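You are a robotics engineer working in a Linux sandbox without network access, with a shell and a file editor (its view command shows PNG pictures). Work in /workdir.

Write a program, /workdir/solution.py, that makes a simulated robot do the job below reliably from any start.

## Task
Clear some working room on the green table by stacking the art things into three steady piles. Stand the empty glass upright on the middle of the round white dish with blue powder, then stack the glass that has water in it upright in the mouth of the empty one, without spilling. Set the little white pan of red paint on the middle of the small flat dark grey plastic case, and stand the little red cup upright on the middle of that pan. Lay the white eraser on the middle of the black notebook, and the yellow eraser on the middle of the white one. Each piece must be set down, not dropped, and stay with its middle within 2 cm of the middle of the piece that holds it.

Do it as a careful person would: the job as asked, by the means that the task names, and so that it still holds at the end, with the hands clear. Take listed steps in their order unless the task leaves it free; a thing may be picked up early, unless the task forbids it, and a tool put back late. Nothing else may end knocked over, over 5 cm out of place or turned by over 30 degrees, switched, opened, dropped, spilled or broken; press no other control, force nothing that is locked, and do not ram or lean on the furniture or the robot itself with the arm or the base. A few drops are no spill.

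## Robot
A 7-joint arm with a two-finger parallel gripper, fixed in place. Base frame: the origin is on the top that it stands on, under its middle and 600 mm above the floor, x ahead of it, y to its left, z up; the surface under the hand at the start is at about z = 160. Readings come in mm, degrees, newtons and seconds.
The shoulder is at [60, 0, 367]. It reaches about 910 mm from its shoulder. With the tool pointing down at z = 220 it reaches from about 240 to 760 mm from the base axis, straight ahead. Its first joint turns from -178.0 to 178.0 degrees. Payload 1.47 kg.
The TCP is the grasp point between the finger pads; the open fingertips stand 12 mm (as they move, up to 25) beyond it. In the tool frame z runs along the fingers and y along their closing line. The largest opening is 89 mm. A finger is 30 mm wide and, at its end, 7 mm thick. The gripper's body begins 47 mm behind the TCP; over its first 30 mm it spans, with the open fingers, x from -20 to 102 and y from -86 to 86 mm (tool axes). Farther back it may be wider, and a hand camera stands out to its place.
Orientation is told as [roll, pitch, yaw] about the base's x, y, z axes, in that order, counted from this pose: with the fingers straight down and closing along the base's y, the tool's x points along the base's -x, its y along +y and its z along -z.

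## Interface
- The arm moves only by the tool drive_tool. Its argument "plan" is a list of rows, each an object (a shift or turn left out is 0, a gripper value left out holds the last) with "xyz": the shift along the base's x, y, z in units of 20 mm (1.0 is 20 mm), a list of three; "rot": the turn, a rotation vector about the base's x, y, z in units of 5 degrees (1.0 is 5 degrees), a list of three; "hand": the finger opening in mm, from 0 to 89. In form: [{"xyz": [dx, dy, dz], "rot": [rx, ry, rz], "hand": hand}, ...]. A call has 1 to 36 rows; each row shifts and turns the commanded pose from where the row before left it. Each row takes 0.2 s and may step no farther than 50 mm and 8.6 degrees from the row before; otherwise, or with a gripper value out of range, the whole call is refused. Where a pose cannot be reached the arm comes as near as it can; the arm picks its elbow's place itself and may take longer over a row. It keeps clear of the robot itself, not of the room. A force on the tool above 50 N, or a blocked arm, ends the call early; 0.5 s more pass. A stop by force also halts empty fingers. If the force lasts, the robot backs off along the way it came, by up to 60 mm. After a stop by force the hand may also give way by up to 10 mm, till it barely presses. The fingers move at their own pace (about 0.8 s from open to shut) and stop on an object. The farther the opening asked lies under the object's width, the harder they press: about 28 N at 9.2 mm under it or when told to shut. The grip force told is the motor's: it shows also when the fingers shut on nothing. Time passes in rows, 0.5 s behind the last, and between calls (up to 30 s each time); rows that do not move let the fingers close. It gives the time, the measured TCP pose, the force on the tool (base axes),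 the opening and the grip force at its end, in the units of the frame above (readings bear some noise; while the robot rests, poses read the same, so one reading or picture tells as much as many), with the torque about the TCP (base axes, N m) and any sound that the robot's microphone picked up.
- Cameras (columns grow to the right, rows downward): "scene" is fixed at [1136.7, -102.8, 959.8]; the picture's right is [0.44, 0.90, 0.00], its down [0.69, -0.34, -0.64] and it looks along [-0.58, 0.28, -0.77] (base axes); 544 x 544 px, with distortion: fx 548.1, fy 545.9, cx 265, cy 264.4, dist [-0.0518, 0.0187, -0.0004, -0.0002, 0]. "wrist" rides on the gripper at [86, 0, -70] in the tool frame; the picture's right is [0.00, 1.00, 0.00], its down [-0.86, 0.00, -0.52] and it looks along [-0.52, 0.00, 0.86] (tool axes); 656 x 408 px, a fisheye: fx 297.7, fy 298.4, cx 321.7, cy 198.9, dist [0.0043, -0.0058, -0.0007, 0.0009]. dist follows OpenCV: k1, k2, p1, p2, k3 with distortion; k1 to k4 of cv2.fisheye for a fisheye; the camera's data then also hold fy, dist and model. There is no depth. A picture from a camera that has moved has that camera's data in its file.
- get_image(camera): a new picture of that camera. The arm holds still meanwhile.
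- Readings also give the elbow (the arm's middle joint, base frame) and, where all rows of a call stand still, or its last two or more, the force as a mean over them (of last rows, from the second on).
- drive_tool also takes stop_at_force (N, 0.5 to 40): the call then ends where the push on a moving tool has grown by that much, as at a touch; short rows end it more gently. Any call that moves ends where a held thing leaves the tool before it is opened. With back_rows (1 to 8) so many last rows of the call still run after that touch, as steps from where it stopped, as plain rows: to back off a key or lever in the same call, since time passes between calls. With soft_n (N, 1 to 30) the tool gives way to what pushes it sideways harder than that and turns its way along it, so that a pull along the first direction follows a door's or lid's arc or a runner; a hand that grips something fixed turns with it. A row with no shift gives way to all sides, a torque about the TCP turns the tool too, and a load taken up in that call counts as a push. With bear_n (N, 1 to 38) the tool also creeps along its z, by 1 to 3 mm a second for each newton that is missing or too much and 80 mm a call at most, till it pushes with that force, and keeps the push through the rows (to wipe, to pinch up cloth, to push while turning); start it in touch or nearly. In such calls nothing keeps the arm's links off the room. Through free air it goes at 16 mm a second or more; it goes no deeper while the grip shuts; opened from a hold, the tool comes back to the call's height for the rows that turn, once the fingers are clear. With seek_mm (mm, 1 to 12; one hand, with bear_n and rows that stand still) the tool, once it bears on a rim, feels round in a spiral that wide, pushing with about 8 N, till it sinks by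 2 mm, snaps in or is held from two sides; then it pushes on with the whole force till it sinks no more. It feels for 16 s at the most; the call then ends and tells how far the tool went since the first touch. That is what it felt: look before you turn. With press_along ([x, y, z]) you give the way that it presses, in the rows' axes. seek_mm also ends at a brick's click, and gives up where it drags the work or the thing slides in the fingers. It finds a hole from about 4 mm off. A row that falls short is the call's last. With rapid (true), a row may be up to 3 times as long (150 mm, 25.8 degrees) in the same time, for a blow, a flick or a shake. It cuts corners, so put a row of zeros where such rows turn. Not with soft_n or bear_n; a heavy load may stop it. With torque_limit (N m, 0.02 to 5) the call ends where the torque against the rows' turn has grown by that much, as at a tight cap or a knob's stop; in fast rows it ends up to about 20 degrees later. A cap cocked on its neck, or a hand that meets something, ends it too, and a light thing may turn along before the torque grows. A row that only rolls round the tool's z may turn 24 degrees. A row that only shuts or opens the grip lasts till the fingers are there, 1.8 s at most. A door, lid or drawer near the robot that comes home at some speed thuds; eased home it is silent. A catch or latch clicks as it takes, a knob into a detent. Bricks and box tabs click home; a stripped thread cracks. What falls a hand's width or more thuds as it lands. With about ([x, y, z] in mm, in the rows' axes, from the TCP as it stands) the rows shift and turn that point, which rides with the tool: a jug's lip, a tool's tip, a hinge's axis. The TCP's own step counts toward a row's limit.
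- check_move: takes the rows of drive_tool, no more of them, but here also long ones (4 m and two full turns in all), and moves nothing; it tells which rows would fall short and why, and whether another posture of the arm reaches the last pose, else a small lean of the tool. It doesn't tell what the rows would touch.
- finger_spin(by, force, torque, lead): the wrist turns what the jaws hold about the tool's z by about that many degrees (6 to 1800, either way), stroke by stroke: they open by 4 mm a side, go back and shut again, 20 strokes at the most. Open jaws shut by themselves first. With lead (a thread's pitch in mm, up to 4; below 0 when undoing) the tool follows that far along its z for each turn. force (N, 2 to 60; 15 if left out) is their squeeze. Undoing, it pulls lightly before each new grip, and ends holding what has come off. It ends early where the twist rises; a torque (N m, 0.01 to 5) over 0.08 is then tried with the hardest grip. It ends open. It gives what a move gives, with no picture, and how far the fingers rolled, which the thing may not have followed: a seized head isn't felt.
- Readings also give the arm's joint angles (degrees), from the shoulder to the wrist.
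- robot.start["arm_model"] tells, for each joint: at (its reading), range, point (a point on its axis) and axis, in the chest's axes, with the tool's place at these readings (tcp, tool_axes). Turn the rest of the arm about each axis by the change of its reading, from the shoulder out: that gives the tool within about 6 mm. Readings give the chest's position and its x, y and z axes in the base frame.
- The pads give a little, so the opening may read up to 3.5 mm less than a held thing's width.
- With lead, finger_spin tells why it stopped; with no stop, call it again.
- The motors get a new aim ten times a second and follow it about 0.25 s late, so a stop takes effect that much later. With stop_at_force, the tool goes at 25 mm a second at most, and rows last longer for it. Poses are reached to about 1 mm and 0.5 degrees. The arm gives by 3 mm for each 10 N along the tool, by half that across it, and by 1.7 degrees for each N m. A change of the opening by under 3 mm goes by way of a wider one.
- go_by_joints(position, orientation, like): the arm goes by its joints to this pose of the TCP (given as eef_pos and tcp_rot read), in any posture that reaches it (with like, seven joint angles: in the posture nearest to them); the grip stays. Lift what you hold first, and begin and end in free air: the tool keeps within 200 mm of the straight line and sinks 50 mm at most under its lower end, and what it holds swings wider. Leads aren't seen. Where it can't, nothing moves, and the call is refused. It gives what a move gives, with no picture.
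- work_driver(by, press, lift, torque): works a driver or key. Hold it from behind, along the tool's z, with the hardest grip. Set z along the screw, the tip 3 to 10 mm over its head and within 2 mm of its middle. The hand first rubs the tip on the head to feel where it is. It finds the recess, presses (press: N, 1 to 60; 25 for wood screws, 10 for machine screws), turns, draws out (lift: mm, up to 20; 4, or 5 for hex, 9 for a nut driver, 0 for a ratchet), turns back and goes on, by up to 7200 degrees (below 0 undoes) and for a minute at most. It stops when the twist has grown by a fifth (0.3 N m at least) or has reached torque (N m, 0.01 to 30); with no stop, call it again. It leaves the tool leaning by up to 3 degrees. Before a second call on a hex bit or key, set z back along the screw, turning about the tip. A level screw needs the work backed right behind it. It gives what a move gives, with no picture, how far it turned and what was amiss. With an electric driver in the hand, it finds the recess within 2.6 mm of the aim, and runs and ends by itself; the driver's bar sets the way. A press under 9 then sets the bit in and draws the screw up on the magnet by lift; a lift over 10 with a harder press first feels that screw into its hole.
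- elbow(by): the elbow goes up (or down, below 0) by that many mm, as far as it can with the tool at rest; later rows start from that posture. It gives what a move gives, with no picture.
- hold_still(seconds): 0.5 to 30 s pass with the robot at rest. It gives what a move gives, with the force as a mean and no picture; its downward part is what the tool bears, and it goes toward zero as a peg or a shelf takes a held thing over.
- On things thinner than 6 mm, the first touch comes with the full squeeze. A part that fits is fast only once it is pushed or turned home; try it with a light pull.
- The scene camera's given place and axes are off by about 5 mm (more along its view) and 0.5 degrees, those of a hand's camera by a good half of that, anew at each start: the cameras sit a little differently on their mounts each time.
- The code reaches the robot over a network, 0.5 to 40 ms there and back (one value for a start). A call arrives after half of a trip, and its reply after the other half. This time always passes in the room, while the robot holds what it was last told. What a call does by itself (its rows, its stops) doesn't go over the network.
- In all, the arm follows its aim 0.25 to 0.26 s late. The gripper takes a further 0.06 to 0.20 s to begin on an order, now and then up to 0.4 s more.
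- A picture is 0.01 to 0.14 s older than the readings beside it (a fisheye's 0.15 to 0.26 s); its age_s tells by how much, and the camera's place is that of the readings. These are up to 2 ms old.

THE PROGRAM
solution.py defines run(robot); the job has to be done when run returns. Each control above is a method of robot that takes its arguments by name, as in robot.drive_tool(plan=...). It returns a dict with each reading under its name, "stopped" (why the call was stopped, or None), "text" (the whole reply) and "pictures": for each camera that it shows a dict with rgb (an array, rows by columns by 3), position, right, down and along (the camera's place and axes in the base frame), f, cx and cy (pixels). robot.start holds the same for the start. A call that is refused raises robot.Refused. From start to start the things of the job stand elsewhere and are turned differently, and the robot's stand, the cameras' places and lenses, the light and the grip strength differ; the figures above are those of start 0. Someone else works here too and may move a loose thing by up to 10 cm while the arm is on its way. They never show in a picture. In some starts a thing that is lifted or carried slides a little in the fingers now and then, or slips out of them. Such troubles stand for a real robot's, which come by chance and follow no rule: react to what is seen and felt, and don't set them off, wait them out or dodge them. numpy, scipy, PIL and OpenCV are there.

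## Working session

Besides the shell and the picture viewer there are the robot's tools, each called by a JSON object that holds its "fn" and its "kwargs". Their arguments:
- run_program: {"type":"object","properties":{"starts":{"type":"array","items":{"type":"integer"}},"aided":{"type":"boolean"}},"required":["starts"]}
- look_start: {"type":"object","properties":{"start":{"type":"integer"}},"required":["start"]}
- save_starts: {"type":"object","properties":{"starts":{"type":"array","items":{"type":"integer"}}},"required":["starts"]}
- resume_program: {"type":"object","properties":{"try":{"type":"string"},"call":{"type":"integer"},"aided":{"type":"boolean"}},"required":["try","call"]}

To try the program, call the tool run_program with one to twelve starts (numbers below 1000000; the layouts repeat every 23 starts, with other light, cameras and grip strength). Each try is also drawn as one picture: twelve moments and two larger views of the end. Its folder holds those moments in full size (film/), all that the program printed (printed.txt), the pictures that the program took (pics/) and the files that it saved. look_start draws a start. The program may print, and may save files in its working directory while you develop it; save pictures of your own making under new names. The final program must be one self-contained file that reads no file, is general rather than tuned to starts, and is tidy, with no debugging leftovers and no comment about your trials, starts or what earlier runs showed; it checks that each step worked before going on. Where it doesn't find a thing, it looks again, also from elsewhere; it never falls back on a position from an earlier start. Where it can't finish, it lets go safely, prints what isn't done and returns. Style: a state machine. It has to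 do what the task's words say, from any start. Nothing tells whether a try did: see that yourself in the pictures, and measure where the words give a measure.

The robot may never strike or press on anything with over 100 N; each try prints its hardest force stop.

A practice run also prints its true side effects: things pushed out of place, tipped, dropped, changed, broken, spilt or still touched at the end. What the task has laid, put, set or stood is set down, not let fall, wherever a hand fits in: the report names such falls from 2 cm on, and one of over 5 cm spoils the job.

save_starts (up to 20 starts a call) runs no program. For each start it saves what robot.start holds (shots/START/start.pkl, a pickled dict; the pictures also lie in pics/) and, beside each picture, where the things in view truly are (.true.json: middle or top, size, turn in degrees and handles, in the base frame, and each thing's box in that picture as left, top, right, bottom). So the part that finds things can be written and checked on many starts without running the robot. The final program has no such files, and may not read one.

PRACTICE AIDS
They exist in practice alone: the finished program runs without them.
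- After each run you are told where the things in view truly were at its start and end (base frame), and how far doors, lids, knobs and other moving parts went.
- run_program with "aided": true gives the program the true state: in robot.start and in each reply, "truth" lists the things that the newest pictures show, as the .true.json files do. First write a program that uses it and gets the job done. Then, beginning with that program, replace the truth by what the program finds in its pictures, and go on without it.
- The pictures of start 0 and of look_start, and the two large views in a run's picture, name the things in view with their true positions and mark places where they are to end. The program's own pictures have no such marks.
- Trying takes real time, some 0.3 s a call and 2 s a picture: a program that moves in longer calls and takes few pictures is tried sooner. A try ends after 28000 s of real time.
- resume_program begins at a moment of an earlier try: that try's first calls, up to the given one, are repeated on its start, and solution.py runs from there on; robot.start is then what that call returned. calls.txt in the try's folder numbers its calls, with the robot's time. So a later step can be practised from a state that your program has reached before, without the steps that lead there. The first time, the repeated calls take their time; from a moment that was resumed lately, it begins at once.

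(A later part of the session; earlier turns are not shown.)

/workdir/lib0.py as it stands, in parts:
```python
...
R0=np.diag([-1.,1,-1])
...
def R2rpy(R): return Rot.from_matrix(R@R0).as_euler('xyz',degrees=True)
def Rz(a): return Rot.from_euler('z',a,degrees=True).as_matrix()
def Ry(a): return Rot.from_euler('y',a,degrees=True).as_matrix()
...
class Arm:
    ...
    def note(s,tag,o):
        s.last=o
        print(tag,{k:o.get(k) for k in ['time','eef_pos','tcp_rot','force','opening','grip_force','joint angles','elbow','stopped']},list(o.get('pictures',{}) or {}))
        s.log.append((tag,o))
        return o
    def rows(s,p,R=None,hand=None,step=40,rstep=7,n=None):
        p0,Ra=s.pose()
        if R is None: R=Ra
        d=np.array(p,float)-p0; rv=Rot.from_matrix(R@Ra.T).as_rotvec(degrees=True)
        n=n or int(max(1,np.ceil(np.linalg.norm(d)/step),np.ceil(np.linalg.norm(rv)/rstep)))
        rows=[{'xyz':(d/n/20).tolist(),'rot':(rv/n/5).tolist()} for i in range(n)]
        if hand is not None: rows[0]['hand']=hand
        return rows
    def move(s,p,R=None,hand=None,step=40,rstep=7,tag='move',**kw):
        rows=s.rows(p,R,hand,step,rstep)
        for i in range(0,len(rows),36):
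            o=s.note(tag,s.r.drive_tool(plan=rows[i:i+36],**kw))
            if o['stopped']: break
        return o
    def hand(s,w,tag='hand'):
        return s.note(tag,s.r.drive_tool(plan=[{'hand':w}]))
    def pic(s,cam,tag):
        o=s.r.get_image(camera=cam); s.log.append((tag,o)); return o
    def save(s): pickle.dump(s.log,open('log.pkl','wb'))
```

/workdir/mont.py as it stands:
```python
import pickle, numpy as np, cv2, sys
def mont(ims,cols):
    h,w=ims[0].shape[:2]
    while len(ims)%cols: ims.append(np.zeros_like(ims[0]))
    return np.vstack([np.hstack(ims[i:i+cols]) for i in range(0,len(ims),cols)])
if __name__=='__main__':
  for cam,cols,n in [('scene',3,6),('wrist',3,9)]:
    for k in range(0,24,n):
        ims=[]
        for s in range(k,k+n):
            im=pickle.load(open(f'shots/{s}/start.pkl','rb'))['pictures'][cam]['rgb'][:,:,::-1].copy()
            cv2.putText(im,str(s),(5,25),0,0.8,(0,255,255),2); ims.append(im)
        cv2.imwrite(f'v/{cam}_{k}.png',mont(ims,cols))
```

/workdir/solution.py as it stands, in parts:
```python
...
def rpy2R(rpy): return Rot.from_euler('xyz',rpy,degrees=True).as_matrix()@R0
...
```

```bash
cd /workdir; ls -R runs/003_start0 | head -40; cut -c1-330 runs/003_start0/printed.txt | grep -v -E "^(time|eef|tcp|force|torque|opening|grip|joint|elbow|chest)" | head -60; head -45 runs/003_start0/printed.txt | cut -c1-400
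```

```text
runs/003_start0:
calls.txt
film
film.png
log.pkl
pics
printed.txt
solution.py

runs/003_start0/film:
00_0s.png
01_6s.png
02_13s.png
03_13s.png
04_18s.png
05_24s.png
06_31s.png
07_36s.png
08_41s.png
09_41s.png
10_43s.png
11_43s.png

runs/003_start0/pics:
000_scene.json
000_scene.png
000_wrist.json
000_wrist.png
004_wrist.json
004_wrist.png
043_scene.json
043_scene.png
['Refused', 'start']
move {'time': 7.4, 'eef_pos': [560.1, 199.4, 399.0], 'tcp_rot': [0.1, 0.1, -0.3], 'force': [-0.6, 1.5, 0.2], 'opening': 88.9, 'grip_force': 0.1, 'joint angles': [-38.1, 47.7, 93.5, 87.0, -47.6, 94.6, -127.7], 'elbow': [259.9, -90.1, 569.6], 'stopped': None} []
taken 1.8435873985290527 ['stopped', 'text', 'taken', 'truth', 'pictures']
{'stopped': None, 'text': 'would fall short: row 1 (row 1: the arm is stretched; short by 268.0 mm and 0.0 degrees; no clear posture reaches the last pose from here)', 'would fall short': 'row 1 (row 1: the arm is stretched; short by 268.0 mm and 0.0 degrees; no clear posture reaches the last pose from here)', 'truth': [{'name':
move {'time': 8.9, 'eef_pos': [536.8, 161.1, 230.9], 'tcp_rot': [0.2, 0.0, -0.3], 'force': [0.5, -0.3, 0.2], 'opening': 88.9, 'grip_force': 0.1, 'joint angles': [-50.5, 56.8, 87.3, 113.0, -59.7, 75.4, -122.0], 'elbow': [254.9, -155.7, 524.4], 'stopped': None} []
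hand {'time': 9.6, 'eef_pos': [536.7, 160.5, 232.1], 'tcp_rot': [0.2, 0.0, 0.2], 'force': [0.3, -0.2, -0.2], 'opening': 88.9, 'grip_force': 0.0, 'joint angles': [-50.6, 56.8, 87.5, 113.0, -59.6, 75.5, -122.5], 'elbow': [254.9, -155.7, 524.4], 'stopped': None} []
move {'time': 10.4, 'eef_pos': [541.6, 159.9, 194.4], 'tcp_rot': [-0.3, 0.2, -0.3], 'force': [-0.1, 0.4, -0.3], 'opening': 88.9, 'grip_force': 0.0, 'joint angles': [-48.2, 58.4, 82.3, 113.2, -62.7, 72.3, -121.3], 'elbow': [269.9, -152.8, 515.9], 'stopped': None} []
touch89 {'time': 12.8, 'eef_pos': [540.6, 160.1, 172.5], 'tcp_rot': [0.1, 0.0, 0.1], 'force': [0.1, -0.4, 0.4], 'opening': 88.9, 'grip_force': 0.0, 'joint angles': [-47.7, 59.6, 79.8, 114.3, -64.8, 69.6, -120.9], 'elbow': [270.6, -155.4, 507.7], 'stopped': "stopped in row 9: the force on the tool changed by as much as was asked;
stopped in row 9: the force on the tool changed by as much as was asked; the commanded pose now lies on the row's line, as far along as the tool got
move {'time': 13.5, 'eef_pos': [540.5, 159.3, 199.2], 'tcp_rot': [0.0, -0.4, 0.1], 'force': [0.8, -1.1, 0.3], 'opening': 88.9, 'grip_force': 0.2, 'joint angles': [-49.1, 57.5, 82.8, 114.0, -62.2, 71.5, -121.8], 'elbow': [263.3, -155.1, 520.6], 'stopped': None} []
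hand {'time': 14.6, 'eef_pos': [540.5, 159.4, 199.3], 'tcp_rot': [-0.1, -0.4, 0.2], 'force': [-0.4, 0.2, 0.5], 'opening': 74.6, 'grip_force': 0.1, 'joint angles': [-49.1, 57.5, 82.8, 114.0, -62.2, 71.5, -121.8], 'elbow': [263.1, -157.0, 516.1], 'stopped': None} []
move {'time': 15.3, 'eef_pos': [540.2, 160.8, 195.7], 'tcp_rot': [0.2, 0.1, -0.3], 'force': [0.1, 0.5, -0.7], 'opening': 74.6, 'grip_force': 0.1, 'joint angles': [-48.6, 57.8, 82.3, 113.7, -62.0, 71.4, -121.5], 'elbow': [264.1, -155.6, 518.0], 'stopped': None} []
touch75 {'time': 17.5, 'eef_pos': [539.8, 159.5, 177.4], 'tcp_rot': [0.1, 0.1, -0.4], 'force': [-0.2, 0.8, -0.9], 'opening': 74.6, 'grip_force': 0.5, 'joint angles': [-48.0, 58.6, 80.0, 114.4, -63.7, 69.5, -120.9], 'elbow': [269.7, -153.1, 509.4], 'stopped': "stopped in row 8: the force on the tool changed by as much as was aske
stopped in row 8: the force on the tool changed by as much as was asked; the commanded pose now lies on the row's line, as far along as the tool got
move {'time': 18.2, 'eef_pos': [539.8, 161.0, 199.9], 'tcp_rot': [-0.2, 0.1, 0.2], 'force': [-0.1, 0.2, -1.0], 'opening': 74.6, 'grip_force': 0.1, 'joint angles': [-48.5, 56.9, 82.4, 113.6, -61.2, 71.6, -122.2], 'elbow': [263.4, -151.0, 520.1], 'stopped': None} []
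hand {'time': 19.5, 'eef_pos': [539.5, 160.7, 199.5], 'tcp_rot': [-0.2, 0.1, 0.2], 'force': [1.0, -0.6, 0.4], 'opening': 59.9, 'grip_force': 0.1, 'joint angles': [-48.6, 56.9, 82.4, 113.7, -61.3, 71.5, -122.2], 'elbow': [263.4, -151.0, 520.1], 'stopped': None} []
move {'time': 20.2, 'eef_pos': [540.4, 158.8, 195.1], 'tcp_rot': [-0.2, 0.1, 0.2], 'force': [0.4, 0.1, 0.1], 'opening': 59.9, 'grip_force': 0.1, 'joint angles': [-48.5, 57.1, 81.8, 113.7, -61.6, 71.1, -122.3], 'elbow': [265.8, -155.3, 521.4], 'stopped': None} []
touch60 {'time': 22.2, 'eef_pos': [541.2, 159.2, 181.2], 'tcp_rot': [0.2, -0.1, 0.2], 'force': [-0.1, -0.7, 1.3], 'opening': 59.9, 'grip_force': 0.7, 'joint angles': [-48.1, 57.9, 80.1, 114.3, -63.0, 69.3, -121.8], 'elbow': [266.2, -153.2, 513.9], 'stopped': "stopped in row 7: the force on the tool changed by as much as was aske
stopped in row 7: the force on the tool changed by as much as was asked; the commanded pose now lies on the row's line, as far along as the tool got
move {'time': 22.9, 'eef_pos': [539.4, 160.8, 200.6], 'tcp_rot': [-0.2, 0.1, -0.1], 'force': [0.6, 0.1, -1.1], 'opening': 59.9, 'grip_force': 0.1, 'joint angles': [-48.5, 56.3, 82.2, 113.8, -60.7, 71.1, -122.0], 'elbow': [262.1, -149.0, 526.0], 'stopped': None} []
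hand {'time': 24.0, 'eef_pos': [539.4, 161.0, 200.6], 'tcp_rot': [-0.2, 0.1, -0.1], 'force': [-0.3, -0.6, 0.1], 'opening': 44.8, 'grip_force': 0.2, 'joint angles': [-48.5, 56.3, 82.2, 113.7, -60.7, 71.1, -122.0], 'elbow': [262.1, -149.0, 526.0], 'stopped': None} []
move {'time': 24.7, 'eef_pos': [539.0, 160.0, 194.1], 'tcp_rot': [0.3, -0.2, -0.1], 'force': [0.4, 0.9, 1.3], 'opening': 44.8, 'grip_force': 0.1, 'joint angles': [-48.9, 56.7, 81.6, 114.5, -61.5, 69.9, -121.9], 'elbow': [264.0, -152.3, 521.3], 'stopped': None} []
touch45 {'time': 26.4, 'eef_pos': [540.1, 158.9, 183.7], 'tcp_rot': [0.2, -0.1, -0.1], 'force': [0.0, -0.8, 1.3], 'opening': 45.0, 'grip_force': 0.3, 'joint angles': [-48.3, 57.1, 80.2, 114.6, -62.4, 68.9, -121.7], 'elbow': [264.9, -152.4, 519.2], 'stopped': "stopped in row 6: the force on the tool changed by as much as was aske
stopped in row 6: the force on the tool changed by as much as was asked; the commanded pose now lies on the row's line, as far along as the tool got
move {'time': 27.1, 'eef_pos': [539.4, 158.9, 199.9], 'tcp_rot': [-0.2, 0.1, -0.1], 'force': [0.0, -0.3, 0.3], 'opening': 44.6, 'grip_force': 0.0, 'joint angles': [-48.7, 55.8, 81.9, 113.9, -60.4, 70.7, -122.3], 'elbow': [261.8, -151.0, 523.4], 'stopped': None} []
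hand {'time': 28.0, 'eef_pos': [539.7, 159.5, 200.0], 'tcp_rot': [-0.2, 0.1, -0.1], 'force': [-0.1, 0.1, -0.1], 'opening': 30.1, 'grip_force': 0.1, 'joint angles': [-48.6, 55.8, 81.9, 113.8, -60.4, 70.7, -122.3], 'elbow': [261.8, -151.0, 523.4], 'stopped': None} []
move {'time': 29.0, 'eef_pos': [540.2, 160.6, 195.6], 'tcp_rot': [-0.3, 0.0, 0.4], 'force': [0.5, -1.4, -1.3], 'opening': 30.1, 'grip_force': 0.1, 'joint angles': [-48.1, 56.1, 81.2, 113.8, -60.9, 70.3, -122.6], 'elbow': [262.6, -149.2, 525.0], 'stopped': None} []
touch30 {'time': 30.6, 'eef_pos': [539.7, 160.0, 185.0], 'tcp_rot': [0.1, -0.1, -0.2], 'force': [0.1, -0.4, 1.2], 'opening': 30.1, 'grip_force': 0.3, 'joint angles': [-48.1, 56.6, 80.0, 114.5, -61.8, 68.7, -121.8], 'elbow': [263.9, -150.2, 519.2], 'stopped': "stopped in row 5: the force on the tool changed by as much as was aske
stopped in row 5: the force on the tool changed by as much as was asked; the commanded pose now lies on the row's line, as far along as the tool got
move {'time': 31.3, 'eef_pos': [539.8, 160.5, 199.7], 'tcp_rot': [0.2, -0.1, 0.3], 'force': [-0.3, 0.3, -0.1], 'opening': 30.1, 'grip_force': 0.0, 'joint angles': [-48.7, 55.6, 81.7, 114.1, -60.3, 69.9, -122.9], 'elbow': [261.4, -151.8, 527.2], 'stopped': None} []
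hand {'time': 32.4, 'eef_pos': [539.6, 160.9, 199.8], 'tcp_rot': [-0.1, 0.0, 0.3], 'force': [-0.2, 0.5, 0.2], 'opening': 14.9, 'grip_force': 0.1, 'joint angles': [-48.4, 55.5, 81.6, 113.8, -60.1, 70.3, -122.8], 'elbow': [262.4, -148.8, 527.4], 'stopped': None} []
move {'time': 33.1, 'eef_pos': [540.2, 159.8, 195.1], 'tcp_rot': [-0.1, 0.0, -0.2], 'force': [0.1, -0.3, 0.2], 'opening': 14.9, 'grip_force': 0.2, 'joint angles': [-48.3, 55.7, 81.0, 114.0, -60.5, 69.7, -122.3], 'elbow': [262.9, -149.4, 523.4], 'stopped': None} []
touch15 {'time': 34.9, 'eef_pos': [541.7, 159.2, 185.1], 'tcp_rot': [-0.1, 0.0, -0.2], 'force': [0.7, -1.2, 0.0], 'opening': 14.9, 'grip_force': 0.1, 'joint angles': [-47.6, 56.2, 79.5, 114.0, -61.4, 68.8, -122.1], 'elbow': [264.7, -150.5, 521.2], 'stopped': "stopped in row 6: the force on the tool changed by as much as was aske
stopped in row 6: the force on the tool changed by as much as was asked; the commanded pose now lies on the row's line, as far along as the tool got
move {'time': 35.6, 'eef_pos': [539.8, 159.4, 198.8], 'tcp_rot': [0.3, -0.3, 0.3], 'force': [-0.1, -0.4, -0.4], 'opening': 14.9, 'grip_force': 0.1, 'joint angles': [-49.0, 55.3, 81.4, 114.4, -60.1, 69.3, -123.1], 'elbow': [256.9, -149.8, 527.0], 'stopped': None} []
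hand {'time': 36.5, 'eef_pos': [540.3, 159.9, 199.0], 'tcp_rot': [0.3, -0.2, 0.3], 'force': [0.7, -0.8, -0.6], 'opening': 0.0, 'grip_force': 22.7, 'joint angles': [-48.8, 55.3, 81.4, 114.2, -60.1, 69.4, -123.1], 'elbow': [259.9, -150.5, 527.4], 'stopped': None} []
move {'time': 37.2, 'eef_pos': [540.5, 160.4, 194.9], 'tcp_rot': [-0.1, 0.0, -0.2], 'force': [-0.1, 0.0, -0.8], 'opening': 0.0, 'grip_force': 22.5, 'joint angles': [-48.1, 55.3, 80.7, 114.0, -60.2, 69.4, -122.4], 'elbow': [261.9, -149.6, 527.3], 'stopped': None} []
touch0 {'time': 38.8, 'eef_pos': [538.8, 160.4, 184.4], 'tcp_rot': [-0.1, 0.0, -0.1], 'force': [-0.3, 0.3, -0.1], 'opening': 0.0, 'grip_force': 22.5, 'joint angles': [-47.8, 55.7, 79.4, 114.6, -61.1, 68.2, -121.9], 'elbow': [266.2, -146.9, 525.1], 'stopped': "stopped in row 5: the force on the tool changed by as much as was aske
stopped in row 5: the force on the tool changed by as much as was asked; the commanded pose now lies on the row's line, as far along as the tool got
move {'time': 39.5, 'eef_pos': [539.5, 160.4, 200.1], 'tcp_rot': [0.1, 0.3, 0.3], 'force': [-0.7, -0.3, 1.2], 'opening': 0.0, 'grip_force': 22.8, 'joint angles': [-48.4, 54.9, 81.2, 113.8, -59.2, 69.7, -123.4], 'elbow': [259.4, -147.6, 529.2], 'stopped': None} []
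move {'time': 41.4, 'eef_pos': [560.5, 157.9, 449.4], 'tcp_rot': [0.1, -0.1, 0.0], 'force': [0.2, -0.4, 0.1], 'opening': 88.7, 'grip_force': 0.0, 'joint angles': [-43.2, 41.3, 94.0, 82.4, -41.7, 98.1, -135.2], 'elbow': [235.3, -89.6, 588.1], 'stopped': None} []
move {'time': 42.7, 'eef_pos': [640.9, 104.0, 513.3], 'tcp_rot': [0.2, 0.1, 0.0], 'force': [-0.6, 0.7, 0.1], 'opening': 88.7, 'grip_force': 0.1, 'joint angles': [-4.9, 48.3, 70.7, 24.6, -54.3, 120.2, -157.8], 'elbow': [294.0, 29.4, 550.7], 'stopped': None} []
['Refused', 'start']
joints {'time': 6.0, 'eef_pos': [480.3, 150.4, 479.8], 'tcp_rot': [-0.1, 0.0, 0.3], 'force': [0.7, -0.5, 0.4], 'opening': 88.9, 'grip_force': 0.1, 'joint angles': [-57.4, 44.9, 114.4, 94.4, -41.5, 103.7, -126.9], 'elbow': [204.3, -134.5, 588.1], 'stopped': None} []
time: 6.0
eef_pos: [480.3, 150.4, 479.8]
tcp_rot: [-0.1, 0.0, 0.3]
force: [0.7, -0.5, 0.4]
torque: [-0.01, 0.0, -0.02]
opening: 88.9
grip_force: 0.1
joint angles: [-57.4, 44.9, 114.4, 94.4, -41.5, 103.7, -126.9]
elbow: [204.3, -134.5, 588.1]
chest position: [-0.1, -0.1, 367.1]
chest axes: [[1.0, 0.0, 0.0], [0.0, 1.0, 0.0], [0.0, 0.0, 1.0]] 4.124447345733643
move {'time': 7.4, 'eef_pos': [560.1, 199.4, 399.0], 'tcp_rot': [0.1, 0.1, -0.3], 'force': [-0.6, 1.5, 0.2], 'opening': 88.9, 'grip_force': 0.1, 'joint angles': [-38.1, 47.7, 93.5, 87.0, -47.6, 94.6, -127.7], 'elbow': [259.9, -90.1, 569.6], 'stopped': None} []
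time: 7.4
eef_pos: [560.1, 199.4, 399.0]
tcp_rot: [0.1, 0.1, -0.3]
force: [-0.6, 1.5, 0.2]
torque: [-0.05, 0.0, -0.03]
opening: 88.9
grip_force: 0.1
joint angles: [-38.1, 47.7, 93.5, 87.0, -47.6, 94.6, -127.7]
elbow: [259.9, -90.1, 569.6]
joints allow a turn about the tool's z of: [330.0, -50.0]
chest position: [-0.1, -0.1, 367.1]
chest axes: [[1.0, 0.0, 0.0], [0.0, 1.0, 0.0], [0.0, 0.0, 1.0]] 1.6346371173858643 ['stopped', 'text', 'time', 'eef_pos', 'tcp_rot', 'force', 'torque', 'opening', 'grip_force', 'joint angles', 'elbow', "joints allow a turn about the tool's z of", 'chest position', 'chest axes', 'truth', 'pictures']
taken 1.8435873985290527 ['stopped', 'text', 'taken', 'truth', 'pictures']
{'stopped': None, 'text': 'would fall short: row 1 (row 1: the arm is stretched; short by 268.0 mm and 0.0 degrees; no clear posture reaches the last pose from here)', 'would fall short': 'row 1 (row 1: the arm is stretched; short by 268.0 mm and 0.0 degrees; no clear posture reaches the last pose from here)', 'truth': [{'name': 'spare glass', 'centre': [699.0, 276.0, 206.0], 'size': [80.0, 78.0, 
move {'time': 8.9, 'eef_pos': [536.8, 161.1, 230.9], 'tcp_rot': [0.2, 0.0, -0.3], 'force': [0.5, -0.3, 0.2], 'opening': 88.9, 'grip_force': 0.1, 'joint angles': [-50.5, 56.8, 87.3, 113.0, -59.7, 75.4, -122.0], 'elbow': [254.9, -155.7, 524.4], 'stopped': None} []
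hand {'time': 9.6, 'eef_pos': [536.7, 160.5, 232.1], 'tcp_rot': [0.2, 0.0, 0.2], 'force': [0.3, -0.2, -0.2], 'opening': 88.9, 'grip_force': 0.0, 'joint angles': [-50.6, 56.8, 87.5, 113.0, -59.6, 75.5, -122.5], 'elbow': [254.9, -155.7, 524.4], 'stopped': None} []
move {'time': 10.4, 'eef_pos': [541.6, 159.9, 194.4], 'tcp_rot': [-0.3, 0.2, -0.3], 'force': [-0.1, 0.4, -0.3], 'opening': 88.9, 'grip_force': 0.0, 'joint angles': [-48.2, 58.4, 82.3, 113.2, -62.7, 72.3, -121.3], 'elbow': [269.9, -152.8, 515.9], 'stopped': None} []
touch89 {'time': 12.8, 'eef_pos': [540.6, 160.1, 172.5], 'tcp_rot': [0.1, 0.0, 0.1], 'force': [0.1, -0.4, 0.4], 'opening': 88.9, 'grip_force': 0.0, 'joint angles': [-47.7, 59.6, 79.8, 114.3, -64.8, 69.6, -120.9], 'elbow': [270.6, -155.4, 507.7], 'stopped': "stopped in row 9: the force on the tool changed by as much as was asked; the commanded pose now lies on the row's line, as far along as the to
time: 12.8
eef_pos: [540.6, 160.1, 172.5]
tcp_rot: [0.1, 0.0, 0.1]
force: [0.1, -0.4, 0.4]
torque: [-0.03, 0.03, -0.07]
opening: 88.9
grip_force: 0.0
joint angles: [-47.7, 59.6, 79.8, 114.3, -64.8, 69.6, -120.9]
elbow: [270.6, -155.4, 507.7]
joints allow a turn about the tool's z of: [330.0, -60.0]
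chest position: [-0.1, -0.1, 367.1]
chest axes: [[1.0, 0.0, 0.0], [0.0, 1.0, 0.0], [0.0, 0.0, 1.0]]
stopped in row 9: the force on the tool changed by as much as was asked; the commanded pose now lies on the row's line, as far along as the tool got
```

View /workdir/runs/003_start0/film.png

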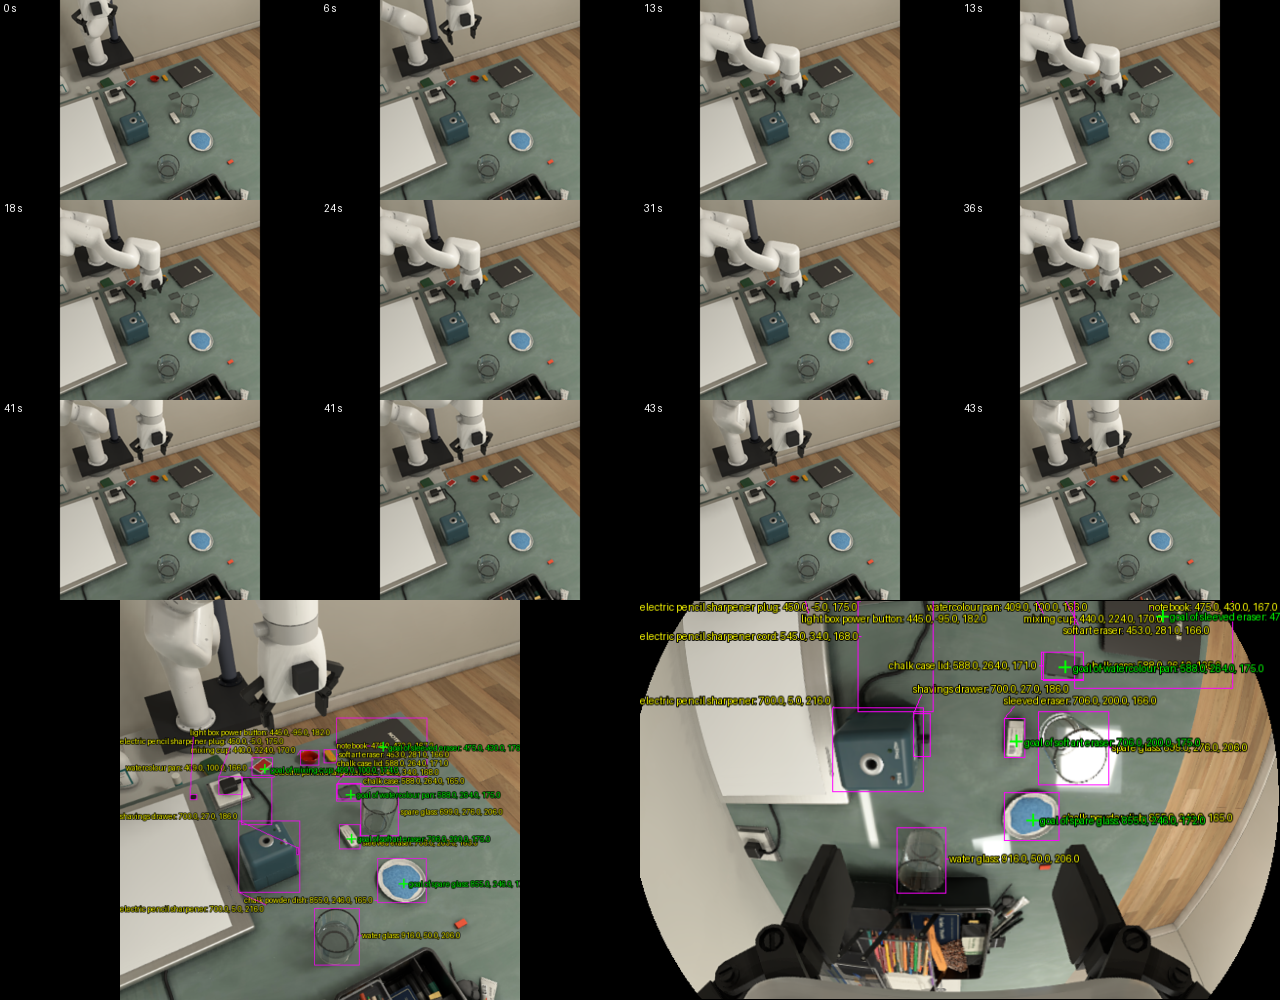

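```bash
cd /workdir; cat > kin0.py <<'E'
class Kin:
    def __init__(s,m,chest=(0,0,367)):
        s.at=np.array(m['at']); s.lo,s.hi=np.array(m['range']).T
        s.pt=np.array(m['point'])+chest; s.ax=np.array(m['axis']); s.ax/=np.linalg.norm(s.ax,axis=1)[:,None]
        s.tcp=np.array(m['tcp'])+chest; s.R=np.array(m['tool_axes']).T
        u,_,v=np.linalg.svd(s.R); s.R=u@v
    def fk(s,q):
        R=np.eye(3); t=np.zeros(3); P=[];A=[]
        Rs=Rot.from_rotvec(s.ax*np.radians(np.asarray(q)-s.at)[:,None]).as_matrix()
        for i in range(7):
            P.append(R@s.pt[i]+t); A.append(R@s.ax[i])
            t=t+R@(s.pt[i]-Rs[i]@s.pt[i]); R=R@Rs[i]
        return R@s.tcp+t,R@s.R,np.array(P),np.array(A)
    def ik(s,p,R,q0,w3=0.3):
        q=np.array(q0,float)
        for it in range(100):
            t,Rt,P,A=s.fk(q)
            e=np.r_[p-t,300*Rot.from_matrix(R@Rt.T).as_rotvec(),-w3*300*np.radians(q[2])]
            J=np.vstack([np.cross(A,t-P).T,300*A.T,w3*300*np.eye(7)[2:3]])
            d=np.linalg.solve(J.T@J+100*np.eye(7),J.T@e); d*=min(1,0.3/max(abs(d).max(),1e-9))
            q=np.clip(q+np.degrees(d),s.lo,s.hi)
            if abs(d).max()<1e-4: break
        return q,np.linalg.norm(e[:6])
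E
cat lib0.py kin0.py > t.py; cat >> t.py <<'E'
np.set_printoptions(precision=1,suppress=True,linewidth=150)
for n in [0,1,2]:
    st=pickle.load(open(f'shots/{n}/start.pkl','rb')); k=Kin(st['arm_model'])
    t,R,P,A=k.fk(np.zeros(7)); print(t,R.round(2).tolist()); print(P.round(1).tolist());print(A.round(3).tolist())
st=pickle.load(open(f'shots/0/start.pkl','rb')); k=Kin(st['arm_model'])
for tag,o in pickle.load(open('runs/003_start0/log.pkl','rb'))[::8]:
    if 'eef_pos' in o: print(k.fk(o['joint angles'])[0]-o['eef_pos'],k.fk(o['joint angles'])[2][3]-o['elbow'])
for th,r in [(0,500),(0,700),(30,780),(45,870),(50,880),(55,890)]:
    R=Ry(-th)@Rz(180)@R0
    q,e=k.ik(np.array([60+r,0,240]),R,[0,30,0,80,0,50,0]); print(th,r,q,e,k.fk(q)[2][[3,4,6]].round().tolist(),k.fk(q)[3][4].round(2).tolist(),R2rpy(R))
print([ (s,pickle.load(open(f'shots/{s}/start.pkl','rb'))['joint angles']) for s in range(8)])
E
python3 t.py
```

```text
[ -40.7    0.  1249.3] [[-1.0, -0.0, 0.0], [0.0, -1.0, -0.0], [0.0, -0.0, 1.0]]
[[60.0, 0.0, 367.0], [60.0, 0.0, 367.0], [60.0, -0.0, 660.0], [112.6, -0.0, 660.0], [35.2, 0.0, 1002.5], [35.2, 0.0, 1002.5], [-40.8, -0.0, 1099.5]]
[[0.0, 0.0, 1.0], [0.0, 1.0, 0.0], [0.0, 0.0, 1.0], [0.0, 1.0, 0.0], [0.0, 0.0, 1.0], [0.0, 1.0, 0.0], [0.0, -0.0, 1.0]]
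[ -41.1    0.  1249.2] [[-1.0, 0.0, -0.0], [-0.0, -1.0, 0.0], [-0.0, 0.0, 1.0]]
[[60.0, 0.0, 367.0], [60.0, 0.0, 367.0], [60.0, 0.1, 660.0], [112.5, 0.0, 660.0], [35.0, 0.0, 1002.5], [35.0, 0.0, 1002.5], [-41.1, -0.0, 1099.4]]
[[0.0, 0.0, 1.0], [-0.0, 1.0, 0.0], [-0.0, 0.0, 1.0], [-0.0, 1.0, -0.0], [-0.0, 0.0, 1.0], [-0.0, 1.0, -0.0], [-0.0, 0.0, 1.0]]
[ -40.7   -0.  1249.4] [[-1.0, -0.0, 0.0], [0.0, -1.0, -0.0], [0.0, -0.0, 1.0]]
[[60.0, 0.0, 367.0], [60.0, 0.0, 367.0], [60.0, 0.0, 660.1], [112.6, -0.0, 660.1], [35.2, 0.0, 1002.6], [35.2, 0.0, 1002.6], [-40.7, 0.0, 1099.6]]
[[0.0, 0.0, 1.0], [0.0, 1.0, 0.0], [-0.0, 0.0, 1.0], [0.0, 1.0, 0.0], [0.0, -0.0, 1.0], [0.0, 1.0, 0.0], [0.0, -0.0, 1.0]]
[-0.1  0.5  0.6] [-0.9 -1.   1.8]
[ 0.2 -0.6 -0.3] [0.4 1.6 2.8]
[0.2 0.1 0.1] [ 1.  -2.1 -2.4]
[ 0.4 -0.2  0.3] [-0.3 -0.6 -0.8]
[0.1 0.  0.5] [-0.5 -2.7  1.4]
0 500 [  0.   11.5   0.  117.8   0.   50.7  -0. ] 0.0015362321219418284 [[170.0, -0.0, 644.0], [484.0, 0.0, 487.0], [560.0, -0.0, 390.0]] [0.77, 0.0, -0.63] [  0.   0. 180.]
0 700 [ 0.  56.3  0.  46.3  0.  77.4 -0. ] 0.0018189158335860831 [[333.0, -0.0, 486.0], [684.0, 0.0, 487.0], [760.0, -0.0, 390.0]] [0.98, -0.0, -0.22] [  0.   0. 180.]
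30 780 [ 0.  48.9  0.  71.   0.  30.  -0. ] 0.0006996832546645688 [[315.0, -0.0, 520.0], [651.0, 0.0, 416.0], [765.0, -0.0, 370.0]] [0.87, -0.0, -0.5] [  0.  30. 180.]
45 870 [ 0.  71.2  0.  39.8  0.  24.  -0. ] 0.0004763056038627049 [[354.0, -0.0, 412.0], [702.0, 0.0, 361.0], [824.0, -0.0, 346.0]] [0.93, -0.0, -0.36] [  0.  45. 180.]
50 880 [ 0.  73.6  0.  38.7  0.  17.6 -0. ] 0.002070677381652953 [[356.0, -0.0, 399.0], [702.0, 0.0, 341.0], [825.0, -0.0, 336.0]] [0.92, -0.0, -0.38] [  0.  50. 180.]
55 890 [ 0.  78.3  0.  33.6  0.  13.1 -0. ] 0.0006961725470328226 [[358.0, -0.0, 375.0], [704.0, 0.0, 319.0], [827.0, -0.0, 326.0]] [0.93, 0.0, -0.37] [ -0.  55. 180.]
[(0, [-78.3, -47.5, 42.9, 107.9, 31.9, 107.9, 144.7]), (1, [66.0, -27.8, -39.6, 110.4, -17.3, 91.6, -150.6]), (2, [-56.6, -17.8, 3.6, 103.2, 1.1, 94.6, 126.9]), (3, [-94.5, -49.9, 41.0, 117.9, 30.9, 102.1, 122.0]), (4, [67.6, -17.1, 6.9, 104.9, 2.0, 92.1, -105.7]), (5, [45.4, -13.3, -7.8, 102.2, -1.8, 91.0, -142.3]), (6, [-43.6, -18.7, 16.1, 100.2, 5.2, 97.8, 152.5]), (7, [59.3, -46.1, -21.9, 129.5, -15.6, 94.3, -137.4])]
```

```bash
cd /workdir; sed -i "s/print(tag,{k:o.get(k) for k in \[.*/print(tag,[o.get(k) for k in ['time','eef_pos','tcp_rot','force','opening','grip_force','joint angles']],(o['stopped'] or '')[:60])/" lib0.py; cat lib0.py kin0.py > solution.py; cat >> solution.py <<'E'
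def run(robot):
    a=Arm(robot); k=Kin(robot.start['arm_model'])
    c=robot.start['pictures']['scene']
    def goj(p,R,q0=None):
        p=np.array(p,float)
        az=np.degrees(np.arctan2(p[1],p[0]-60))
        q,e=k.ik(p,R,q0 or [az,30,0,80,0,50,0],w3=0.05)
        print('ik',q.round(),round(e,1))
        try: a.note('joints',robot.go_by_joints(position=list(p),orientation=list(R2rpy(R)),like=list(q)))
        except robot.Refused as ex: print('refused',ex)
    try:
        p=c['position']+c['along']*560+c['down']*60
        print(p)
        goj([450,200,480],Rz(180)@R0)
        z=c['down']
        for nm,x in [('side',c['right']),('front',c['along']),('back',-c['along'])]:
            R=np.array([x,np.cross(z,x),z]).T
            goj(p,R)
            for w in ([89,60,35,0] if nm=='front' else [89,35]):
                a.hand(w); a.pic('scene',f'{nm}{w}')
                if nm=='front': a.pic('wrist',f'w{w}')
        a.hand(89)
        goj([600,400,420],Rz(35)@Ry(-50)@Rz(180)@R0)
        a.move([780,480,380]); a.pic('scene','stretch')
        for r in range(860,910,5):
            R=Rz(35)@Ry(-50)@Rz(180)@R0
            print(r,robot.check_move(plan=a.rows(np.array([60,0,240])+Rz(35)@[r,0,0],R,n=1))['text'])
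    finally:
        a.save()
E
cat > vis0.py <<'E'
def project(c,P):
    d=np.asarray(P,float)-c['position']
    x,y,z=d@c['right'],d@c['down'],d@c['along']
    k=c['dist']
    if c['model']=='fisheye':
        r=np.hypot(x,y)+1e-9; t=np.arctan2(r,z); t2=t*t
        s=t*(1+t2*(k[0]+t2*(k[1]+t2*(k[2]+t2*k[3]))))/r
        u,v=x*s,y*s
    else:
        x,y=x/z,y/z; r2=x*x+y*y; s=1+r2*(k[0]+r2*(k[1]+r2*k[4]))
        u=x*s+2*k[2]*x*y+k[3]*(r2+2*x*x); v=y*s+k[2]*(r2+2*y*y)+2*k[3]*x*y
    return np.stack([c['f']*u+c['cx'],c['fy']*v+c['cy']],-1)
def rectify(c,o,e1,e2,r1,r2,res):
    A,B=np.meshgrid(np.arange(r1[0],r1[1],res),np.arange(r2[0],r2[1],res))
    uv=project(c,o+A[...,None]*e1+B[...,None]*e2).astype(np.float32)
    return cv2.remap(c['rgb'][:,:,::-1].copy(),uv[...,0],uv[...,1],cv2.INTER_CUBIC)
def grid(im,r1,r2,res,step=20):
    im=im.copy(); g=im.copy()
    for a in range(int(np.ceil(r1[0]/step))*step,r1[1],step):
        x=int((a-r1[0])/res); cv2.line(g,(x,0),(x,im.shape[0]),(0,255,255),1); cv2.putText(im,str(a),(x+1,10),0,0.33,(255,0,0),1)
    for b in range(int(np.ceil(r2[0]/step))*step,r2[1],step):
        y=int((b-r2[0])/res); cv2.line(g,(0,y),(im.shape[1],y),(0,255,255),1); cv2.putText(im,str(b),(0,y-1),0,0.33,(255,0,0),1)
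    return cv2.addWeighted(im,0.8,g,0.2,0)
def load(path):
    L=pickle.load(open(path+'/log.pkl','rb')); out=[]; last=None
    for tag,o in L:
        if 'eef_pos' in o: last=o
        for cam,c in (o.get('pictures') or {}).items(): out.append((tag,c,last,o.get('truth')))
    return out
from mont import mont
np.set_printoptions(precision=1,suppress=True,linewidth=150)
E
cat lib0.py kin0.py vis0.py > dev.py
```

```text
(no output)
```

{"fn": "run_program", "kwargs": {"starts": [8]}}

```text
start 8: the program ran to its end; ended at 21 s after 38 calls; force stops 0; side effects: none; picture: runs/004_start8/film.png
truly, at the start (base frame, mm): spare glass middle [680.0, 360.0, 206.0], turned 180.0 degrees; chalk powder dish middle [799.0, 253.0, 165.0], turned -73.0 degrees; water glass middle [944.0, 46.0, 206.0], turned -80.0 degrees; watercolour pan middle [465.0, 262.0, 166.0], turned 99.0 degrees; chalk case middle [598.0, 345.0, 165.0], turned 51.0 degrees; mixing cup middle [519.0, 179.0, 170.0], turned -114.0 degrees; sleeved eraser middle [652.0, 175.0, 166.0], turned 180.0 degrees; notebook middle [487.0, 495.0, 167.0], turned -102.0 degrees; soft art eraser middle [649.0, 238.0, 166.0], turned 180.0 degrees; chalk case lid middle [598.0, 345.0, 171.0], turned to -0.0 degrees (shut 0.0, open 140.0); electric pencil sharpener plug middle [450.0, 45.0, 175.0], turned 180.0 degrees; electric pencil sharpener cord middle [545.0, 84.0, 168.0]; electric pencil sharpener middle [700.0, 55.0, 216.0], turned 180.0 degrees; shavings drawer middle [700.0, 77.0, 186.0], turned 180.0 degrees; light box power button middle [445.0, -45.0, 182.0], slid to -0.0 (shut 0.0, open 2.0)
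truly, at the end (base frame, mm): spare glass middle [680.0, 360.0, 206.0], turned 180.0 degrees; chalk powder dish middle [799.0, 253.0, 165.0], turned -73.0 degrees; water glass middle [944.0, 46.0, 206.0], turned -80.0 degrees; watercolour pan middle [465.0, 262.0, 166.0], turned 99.0 degrees; chalk case middle [598.0, 345.0, 165.0], turned 51.0 degrees; mixing cup middle [519.0, 179.0, 170.0], turned -114.0 degrees; notebook middle [487.0, 495.0, 167.0], turned -102.0 degrees; chalk case lid middle [598.0, 345.0, 171.0], turned to -0.0 degrees (shut 0.0, open 140.0); chalk stub middle [990.0, 350.0, 163.0], turned 180.0 degrees; kneaded eraser middle [1096.0, 281.0, 168.0]; marker cap middle [1047.0, 182.0, 207.0], turned 154.0 degrees; fine paintbrush middle [1088.0, 264.0, 162.0], turned 158.0 degrees; paint tube middle [1127.0, 299.0, 168.0], turned -49.0 degrees; marker cap middle [1049.0, 167.0, 207.0], turned 167.0 degrees
truly, parts that move: chalk case lid turns from 0 (shut) to 140 (open) degrees: -0 at the start, -0 to -0 on the way, -0 at the end; light box power button slides from 0 (shut) to 2 (open) mm: -0 at the start, -0 to -0 on the way, -0 at the end
, 89.0, 0.1, [25.3, -7.0, 1.7, 99.5, 0.1, 87.5, 27.0]] 
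ik [  35.   60.    4.   23.   26.   58. -132.] 31.0
refused it found no way there; nothing moved
hand [5.0, [449.8, 199.8, 479.8], [0.1, 0.0, -179.9], [0.6, -0.1, 0.3], 89.0, 0.1, [25.3, -6.9, 1.7, 99.4, 0.1, 87.5, 27.0]] 
hand [6.3, [449.8, 199.8, 479.8], [0.1, 0.0, -179.9], [0.6, 0.1, -0.1], 35.2, 0.0, [25.3, -6.9, 1.7, 99.5, 0.1, 87.5, 27.0]] 
ik [ 35.  65.   2.  13.  26.  63. 140.] 29.7
refused it found no way there; nothing moved
hand [7.8, [449.8, 199.8, 479.7], [0.1, 0.0, -179.9], [-0.2, 0.7, 0.1], 88.9, 0.1, [25.3, -6.9, 1.7, 99.5, 0.1, 87.5, 27.0]] 
hand [9.0, [449.9, 199.8, 479.6], [0.1, 0.0, -179.9], [-0.2, 0.2, 0.2], 60.0, 0.0, [25.3, -6.9, 1.7, 99.5, 0.1, 87.5, 27.0]] 
hand [10.2, [449.8, 199.8, 479.6], [0.1, 0.0, -179.9], [0.4, 0.0, 0.1], 34.9, 0.0, [25.3, -6.9, 1.7, 99.5, 0.1, 87.5, 27.0]] 
hand [11.6, [449.8, 199.9, 479.6], [0.1, 0.0, -179.9], [0.3, -0.5, -0.4], 0.0, 22.6, [25.3, -6.9, 1.7, 99.5, 0.1, 87.5, 27.0]] 
ik [ 36.  63.   2.  18.  27.  61. -42.] 31.7
refused it found no way there; nothing moved
hand [13.3, [449.8, 199.9, 479.5], [0.1, 0.1, -179.9], [0.1, 0.4, 0.8], 88.4, 0.1, [25.3, -6.9, 1.7, 99.5, 0.1, 87.5, 27.0]] 
hand [14.7, [449.9, 199.9, 479.9], [0.1, 0.0, -179.9], [0.7, -1.3, 0.1], 35.0, 0.0, [25.3, -6.9, 1.8, 99.4, 0.1, 87.6, 27.0]] 
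hand [16.1, [449.9, 199.9, 479.9], [0.1, 0.0, -179.9], [0.3, -0.8, 0.7], 88.9, 0.0, [25.3, -6.9, 1.8, 99.4, 0.1, 87.5, 27.0]] 
ik [ 36.  11.  -0. 113.  -7.   7.   8.] 0.0
joints [18.4, [600.2, 399.4, 419.8], [-0.1, 50.0, -145.2], [1.1, -0.7, 0.5], 88.9, 0.1, [35.0, 10.7, 1.0, 112.9, -7.5, 6.5, 8.1]] 
move [20.3, [779.3, 478.9, 379.5], [-0.3, 50.0, -145.2], [0.5, 0.1, -0.4], 88.9, 0.2, [31.1, 57.6, 5.2, 45.3, -4.2, 27.4, -0.2]] 
860 every row is in reach
865 every row is in reach
870 every row is in reach
875 every row is in reach
880 every row is in reach
885 every row is in reach
890 would fall short: row 1 (row 1: the arm is stretched; short by 12.0 mm and 0.0 degrees; no clear posture reaches the last pose from here)
895 would fall short: row 1 (row 1: the arm is stretched; short by 37.0 mm and 0.0 degrees; no clear posture reaches the last pose from here)
900 would fall short: row 1 (row 1: the arm is stretched; short by 56.0 mm and 0.0 degrees; no clear posture reaches the last pose from here)
905 would fall short: row 1 (row 1: the arm is stretched; short by 69.0 mm and 0.0 degrees; no clear posture reaches the last pose from here)
```

```bash
cd /workdir; sed -i "s/c\['along'\]\*560+c\['down'\]\*60/c['along']*520+c['down']*40/; /for r in range(860/,+2d" solution.py; tail -25 solution.py | head -8; cat > t.py <<'E'
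from dev import *
L=load('runs/004_start8')
tag,c,o,_=L[-1]
p=np.array(o['eef_pos']);R=rpy2R(o['tcp_rot'])
im=rectify(c,p,Rz(31)@[-1,0,0],np.array([0,0,-1.]),(-60,420),(-260,60),0.4)
cv2.imwrite('v/a.png',grid(im,(-60,420),(-260,60),0.4))
E
python3 t.py
```

```text
    a=Arm(robot); k=Kin(robot.start['arm_model'])
    c=robot.start['pictures']['scene']
    def goj(p,R,q0=None):
        p=np.array(p,float)
        az=np.degrees(np.arctan2(p[1],p[0]-60))
        q,e=k.ik(p,R,q0 or [az,30,0,80,0,50,0],w3=0.05)
        print('ik',q.round(),round(e,1))
        try: a.note('joints',robot.go_by_joints(position=list(p),orientation=list(R2rpy(R)),like=list(q)))
```

{"fn": "run_program", "kwargs": {"starts": [10]}}

```text
start 10: the program ran to its end; ended at 35 s after 28 calls; force stops 0; side effects: none; picture: runs/005_start10/film.png
truly, at the start (base frame, mm): spare glass middle [680.0, 360.0, 206.0], turned 180.0 degrees; chalk powder dish middle [815.0, 266.0, 165.0], turned -65.0 degrees; water glass middle [889.0, -90.0, 206.0], turned 124.0 degrees; watercolour pan middle [420.0, 281.0, 166.0], turned 155.0 degrees; chalk case middle [533.0, 155.0, 165.0], turned 42.0 degrees; mixing cup middle [624.0, 266.0, 170.0], turned -148.0 degrees; sleeved eraser middle [685.0, 180.0, 166.0], turned 180.0 degrees; notebook middle [495.0, 440.0, 167.0], turned -90.0 degrees; soft art eraser middle [442.0, 331.0, 166.0], turned 180.0 degrees; light box power button middle [445.0, -45.0, 182.0], slid to -0.0 (shut 0.0, open 2.0); electric pencil sharpener plug middle [450.0, 45.0, 175.0], turned 180.0 degrees; electric pencil sharpener cord middle [545.0, 84.0, 168.0]; light box middle [610.0, -185.0, 171.0], turned 180.0 degrees; electric pencil sharpener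 middle [700.0, 55.0, 216.0], turned 180.0 degrees; chalk case lid middle [533.0, 155.0, 171.0], turned to -0.0 degrees (shut 0.0, open 140.0); shavings drawer middle [700.0, 77.0, 186.0], turned 180.0 degrees
truly, at the end (base frame, mm): spare glass middle [680.0, 360.0, 206.0], turned 180.0 degrees; chalk powder dish middle [815.0, 266.0, 165.0], turned -65.0 degrees; water glass middle [889.0, -90.0, 206.0], turned 124.0 degrees; watercolour pan middle [420.0, 281.0, 166.0], turned 155.0 degrees; chalk case middle [533.0, 155.0, 165.0], turned 42.0 degrees; mixing cup middle [624.0, 266.0, 170.0], turned -148.0 degrees; sleeved eraser middle [685.0, 180.0, 166.0], turned 180.0 degrees; notebook middle [495.0, 440.0, 167.0], turned -90.0 degrees; soft art eraser middle [442.0, 331.0, 166.0], turned 180.0 degrees; chalk stub middle [990.0, 350.0, 163.0], turned 180.0 degrees; kneaded eraser middle [1096.0, 281.0, 168.0]; fine paintbrush middle [1088.0, 264.0, 162.0], turned 158.0 degrees; paint tube middle [1127.0, 299.0, 168.0], turned -49.0 degrees
truly, parts that move: light box power button slides from 0 (shut) to 2 (open) mm: -0 at the start, -0 to -0 on the way, -0 at the end; chalk case lid turns from 0 (shut) to 140 (open) degrees: -0 at the start, -0 to -0 on the way, -0 at the end
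[318.944 393.696 491.316]
ik [27. -7. -0. 99.  0. 88. 27.] 0.0
joints [3.3, [450.0, 200.3, 480.2], [0.0, 0.1, -179.9], [0.3, 0.1, 0.0], 88.5, 0.1, [26.1, -7.0, 1.0, 99.5, 0.1, 87.4, 27.0]] 
ik [  39.   -5.   -0.  103.   38.   85. -175.] 61.1
joints [8.0, [318.9, 393.5, 491.7], [38.1, 0.1, 40.3], [-0.2, -0.4, -0.3], 88.5, 0.0, [116.0, -17.2, -66.8, 104.8, 22.4, 76.7, -175.1]] 
hand [8.7, [319.0, 393.4, 491.7], [38.1, 0.1, 40.2], [-0.1, 1.1, 0.7], 88.5, 0.0, [116.0, -17.2, -66.7, 104.8, 22.4, 76.7, -175.1]] 
hand [10.0, [319.3, 393.5, 491.8], [38.1, 0.0, 40.5], [0.1, -0.4, -0.1], 35.1, 0.1, [116.3, -17.0, -67.2, 104.6, 22.6, 77.0, -175.5]] 
ik [ 38.  -5.  -0. 103.  38.  85.  83.] 0.0
joints [15.8, [319.1, 393.6, 491.6], [-0.1, -38.1, 130.5], [0.1, -0.6, 0.7], 35.1, 0.1, [41.3, -5.0, -2.8, 103.2, 38.1, 84.6, 83.3]] 
hand [17.5, [319.1, 393.5, 491.4], [-0.1, -38.1, 130.5], [-0.6, -1.3, 0.5], 88.6, 0.2, [41.3, -5.0, -2.8, 103.3, 38.1, 84.6, 83.3]] 
hand [18.6, [319.2, 393.5, 491.4], [-0.1, -38.1, 130.5], [-0.3, -0.3, 0.3], 59.5, 0.0, [41.3, -5.0, -2.8, 103.3, 38.1, 84.6, 83.3]] 
hand [19.8, [319.2, 393.5, 491.3], [-0.1, -38.1, 130.5], [1.0, 0.3, -1.5], 35.0, 0.1, [41.3, -5.0, -2.8, 103.3, 38.1, 84.6, 83.3]] 
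hand [20.9, [319.2, 393.5, 491.3], [-0.1, -38.1, 130.5], [0.7, -0.1, -0.6], 0.3, 22.6, [41.3, -5.0, -2.8, 103.3, 38.1, 84.6, 83.3]] 
ik [ 38.  -5.  -0. 103.  38.  85. -97.] 0.0
joints [25.1, [319.0, 393.7, 491.2], [0.0, 38.1, -49.6], [-0.2, 0.7, 0.2], 0.3, 23.1, [43.9, -5.0, -5.2, 103.3, 37.9, 84.4, -96.4]] 
hand [26.9, [319.1, 393.5, 490.6], [0.0, 38.1, -49.6], [0.2, 0.2, 0.5], 88.2, 0.1, [43.9, -5.0, -5.2, 103.4, 37.9, 84.4, -96.4]] 
hand [28.2, [319.1, 393.4, 490.7], [0.0, 38.1, -49.6], [0.4, -0.9, -0.2], 35.1, 0.1, [43.8, -5.0, -5.2, 103.4, 37.9, 84.4, -96.4]] 
hand [29.5, [319.1, 393.4, 490.6], [0.0, 38.1, -49.6], [0.6, -0.7, 0.3], 88.8, 0.1, [43.8, -5.0, -5.2, 103.4, 37.9, 84.4, -96.4]] 
ik [ 36.  11.  -0. 113.  -7.   7.   8.] 0.0
joints [32.4, [599.8, 399.9, 419.6], [0.1, 50.0, -144.9], [0.9, -0.5, -0.4], 88.8, 0.0, [39.0, 10.7, -2.9, 112.9, -4.7, 6.5, 5.7]] 
move [34.9, [779.5, 479.9, 381.5], [0.1, 50.0, -144.8], [-0.4, 0.5, 0.0], 88.8, 0.0, [31.3, 57.8, 5.0, 44.5, -4.2, 27.8, -0.3]]
```

```bash
cd /workdir; cat > t.py <<'E'
from dev import *
L=load('runs/005_start10')
ims=[]
for tag,c,o,_ in L:
    if c['model']=='fisheye' or tag in('stretch','back35','side35'): continue
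    p=np.array(o['eef_pos']);R=rpy2R(o['tcp_rot'])
    e1=R[:,0] if tag.startswith('side') else R[:,1]
    im=grid(rectify(c,p,e1,R[:,2],(-120,140),(-300,40),0.55),(-120,140),(-300,40),0.55)
    cv2.putText(im,tag,(330,40),0,0.7,(0,0,255),2); ims.append(im)
cv2.imwrite('v/a.png',mont(ims,3))
L=load('runs/004_start8')
tag,c,o,_=L[-1]
p=np.array(o['eef_pos']);R=rpy2R(o['tcp_rot'])
im=c['rgb'][:,:,::-1].copy()
k=Kin(pickle.load(open('shots/8/start.pkl','rb'))['arm_model'])
t,R,P,A=k.fk(o['joint angles'])
im=cv2.resize(im,None,fx=1.6,fy=1.6)
for q in list(P)+[t]: cv2.circle(im,tuple((project(c,q)*1.6).astype(int)),3,(0,0,255),-1)
tag,c,o,_=load('runs/005_start10')[-1]
im2=cv2.resize(c['rgb'][:,:,::-1].copy(),None,fx=1.6,fy=1.6)
t,R,P,A=k.fk(o['joint angles'])
for q in list(P)+[t]: cv2.circle(im2,tuple((project(c,q)*1.6).astype(int)),3,(0,0,255),-1)
cv2.imwrite('v/b.png',np.hstack([im,im2])[:600])
E
python3 t.py
```

```text
(no output)
```

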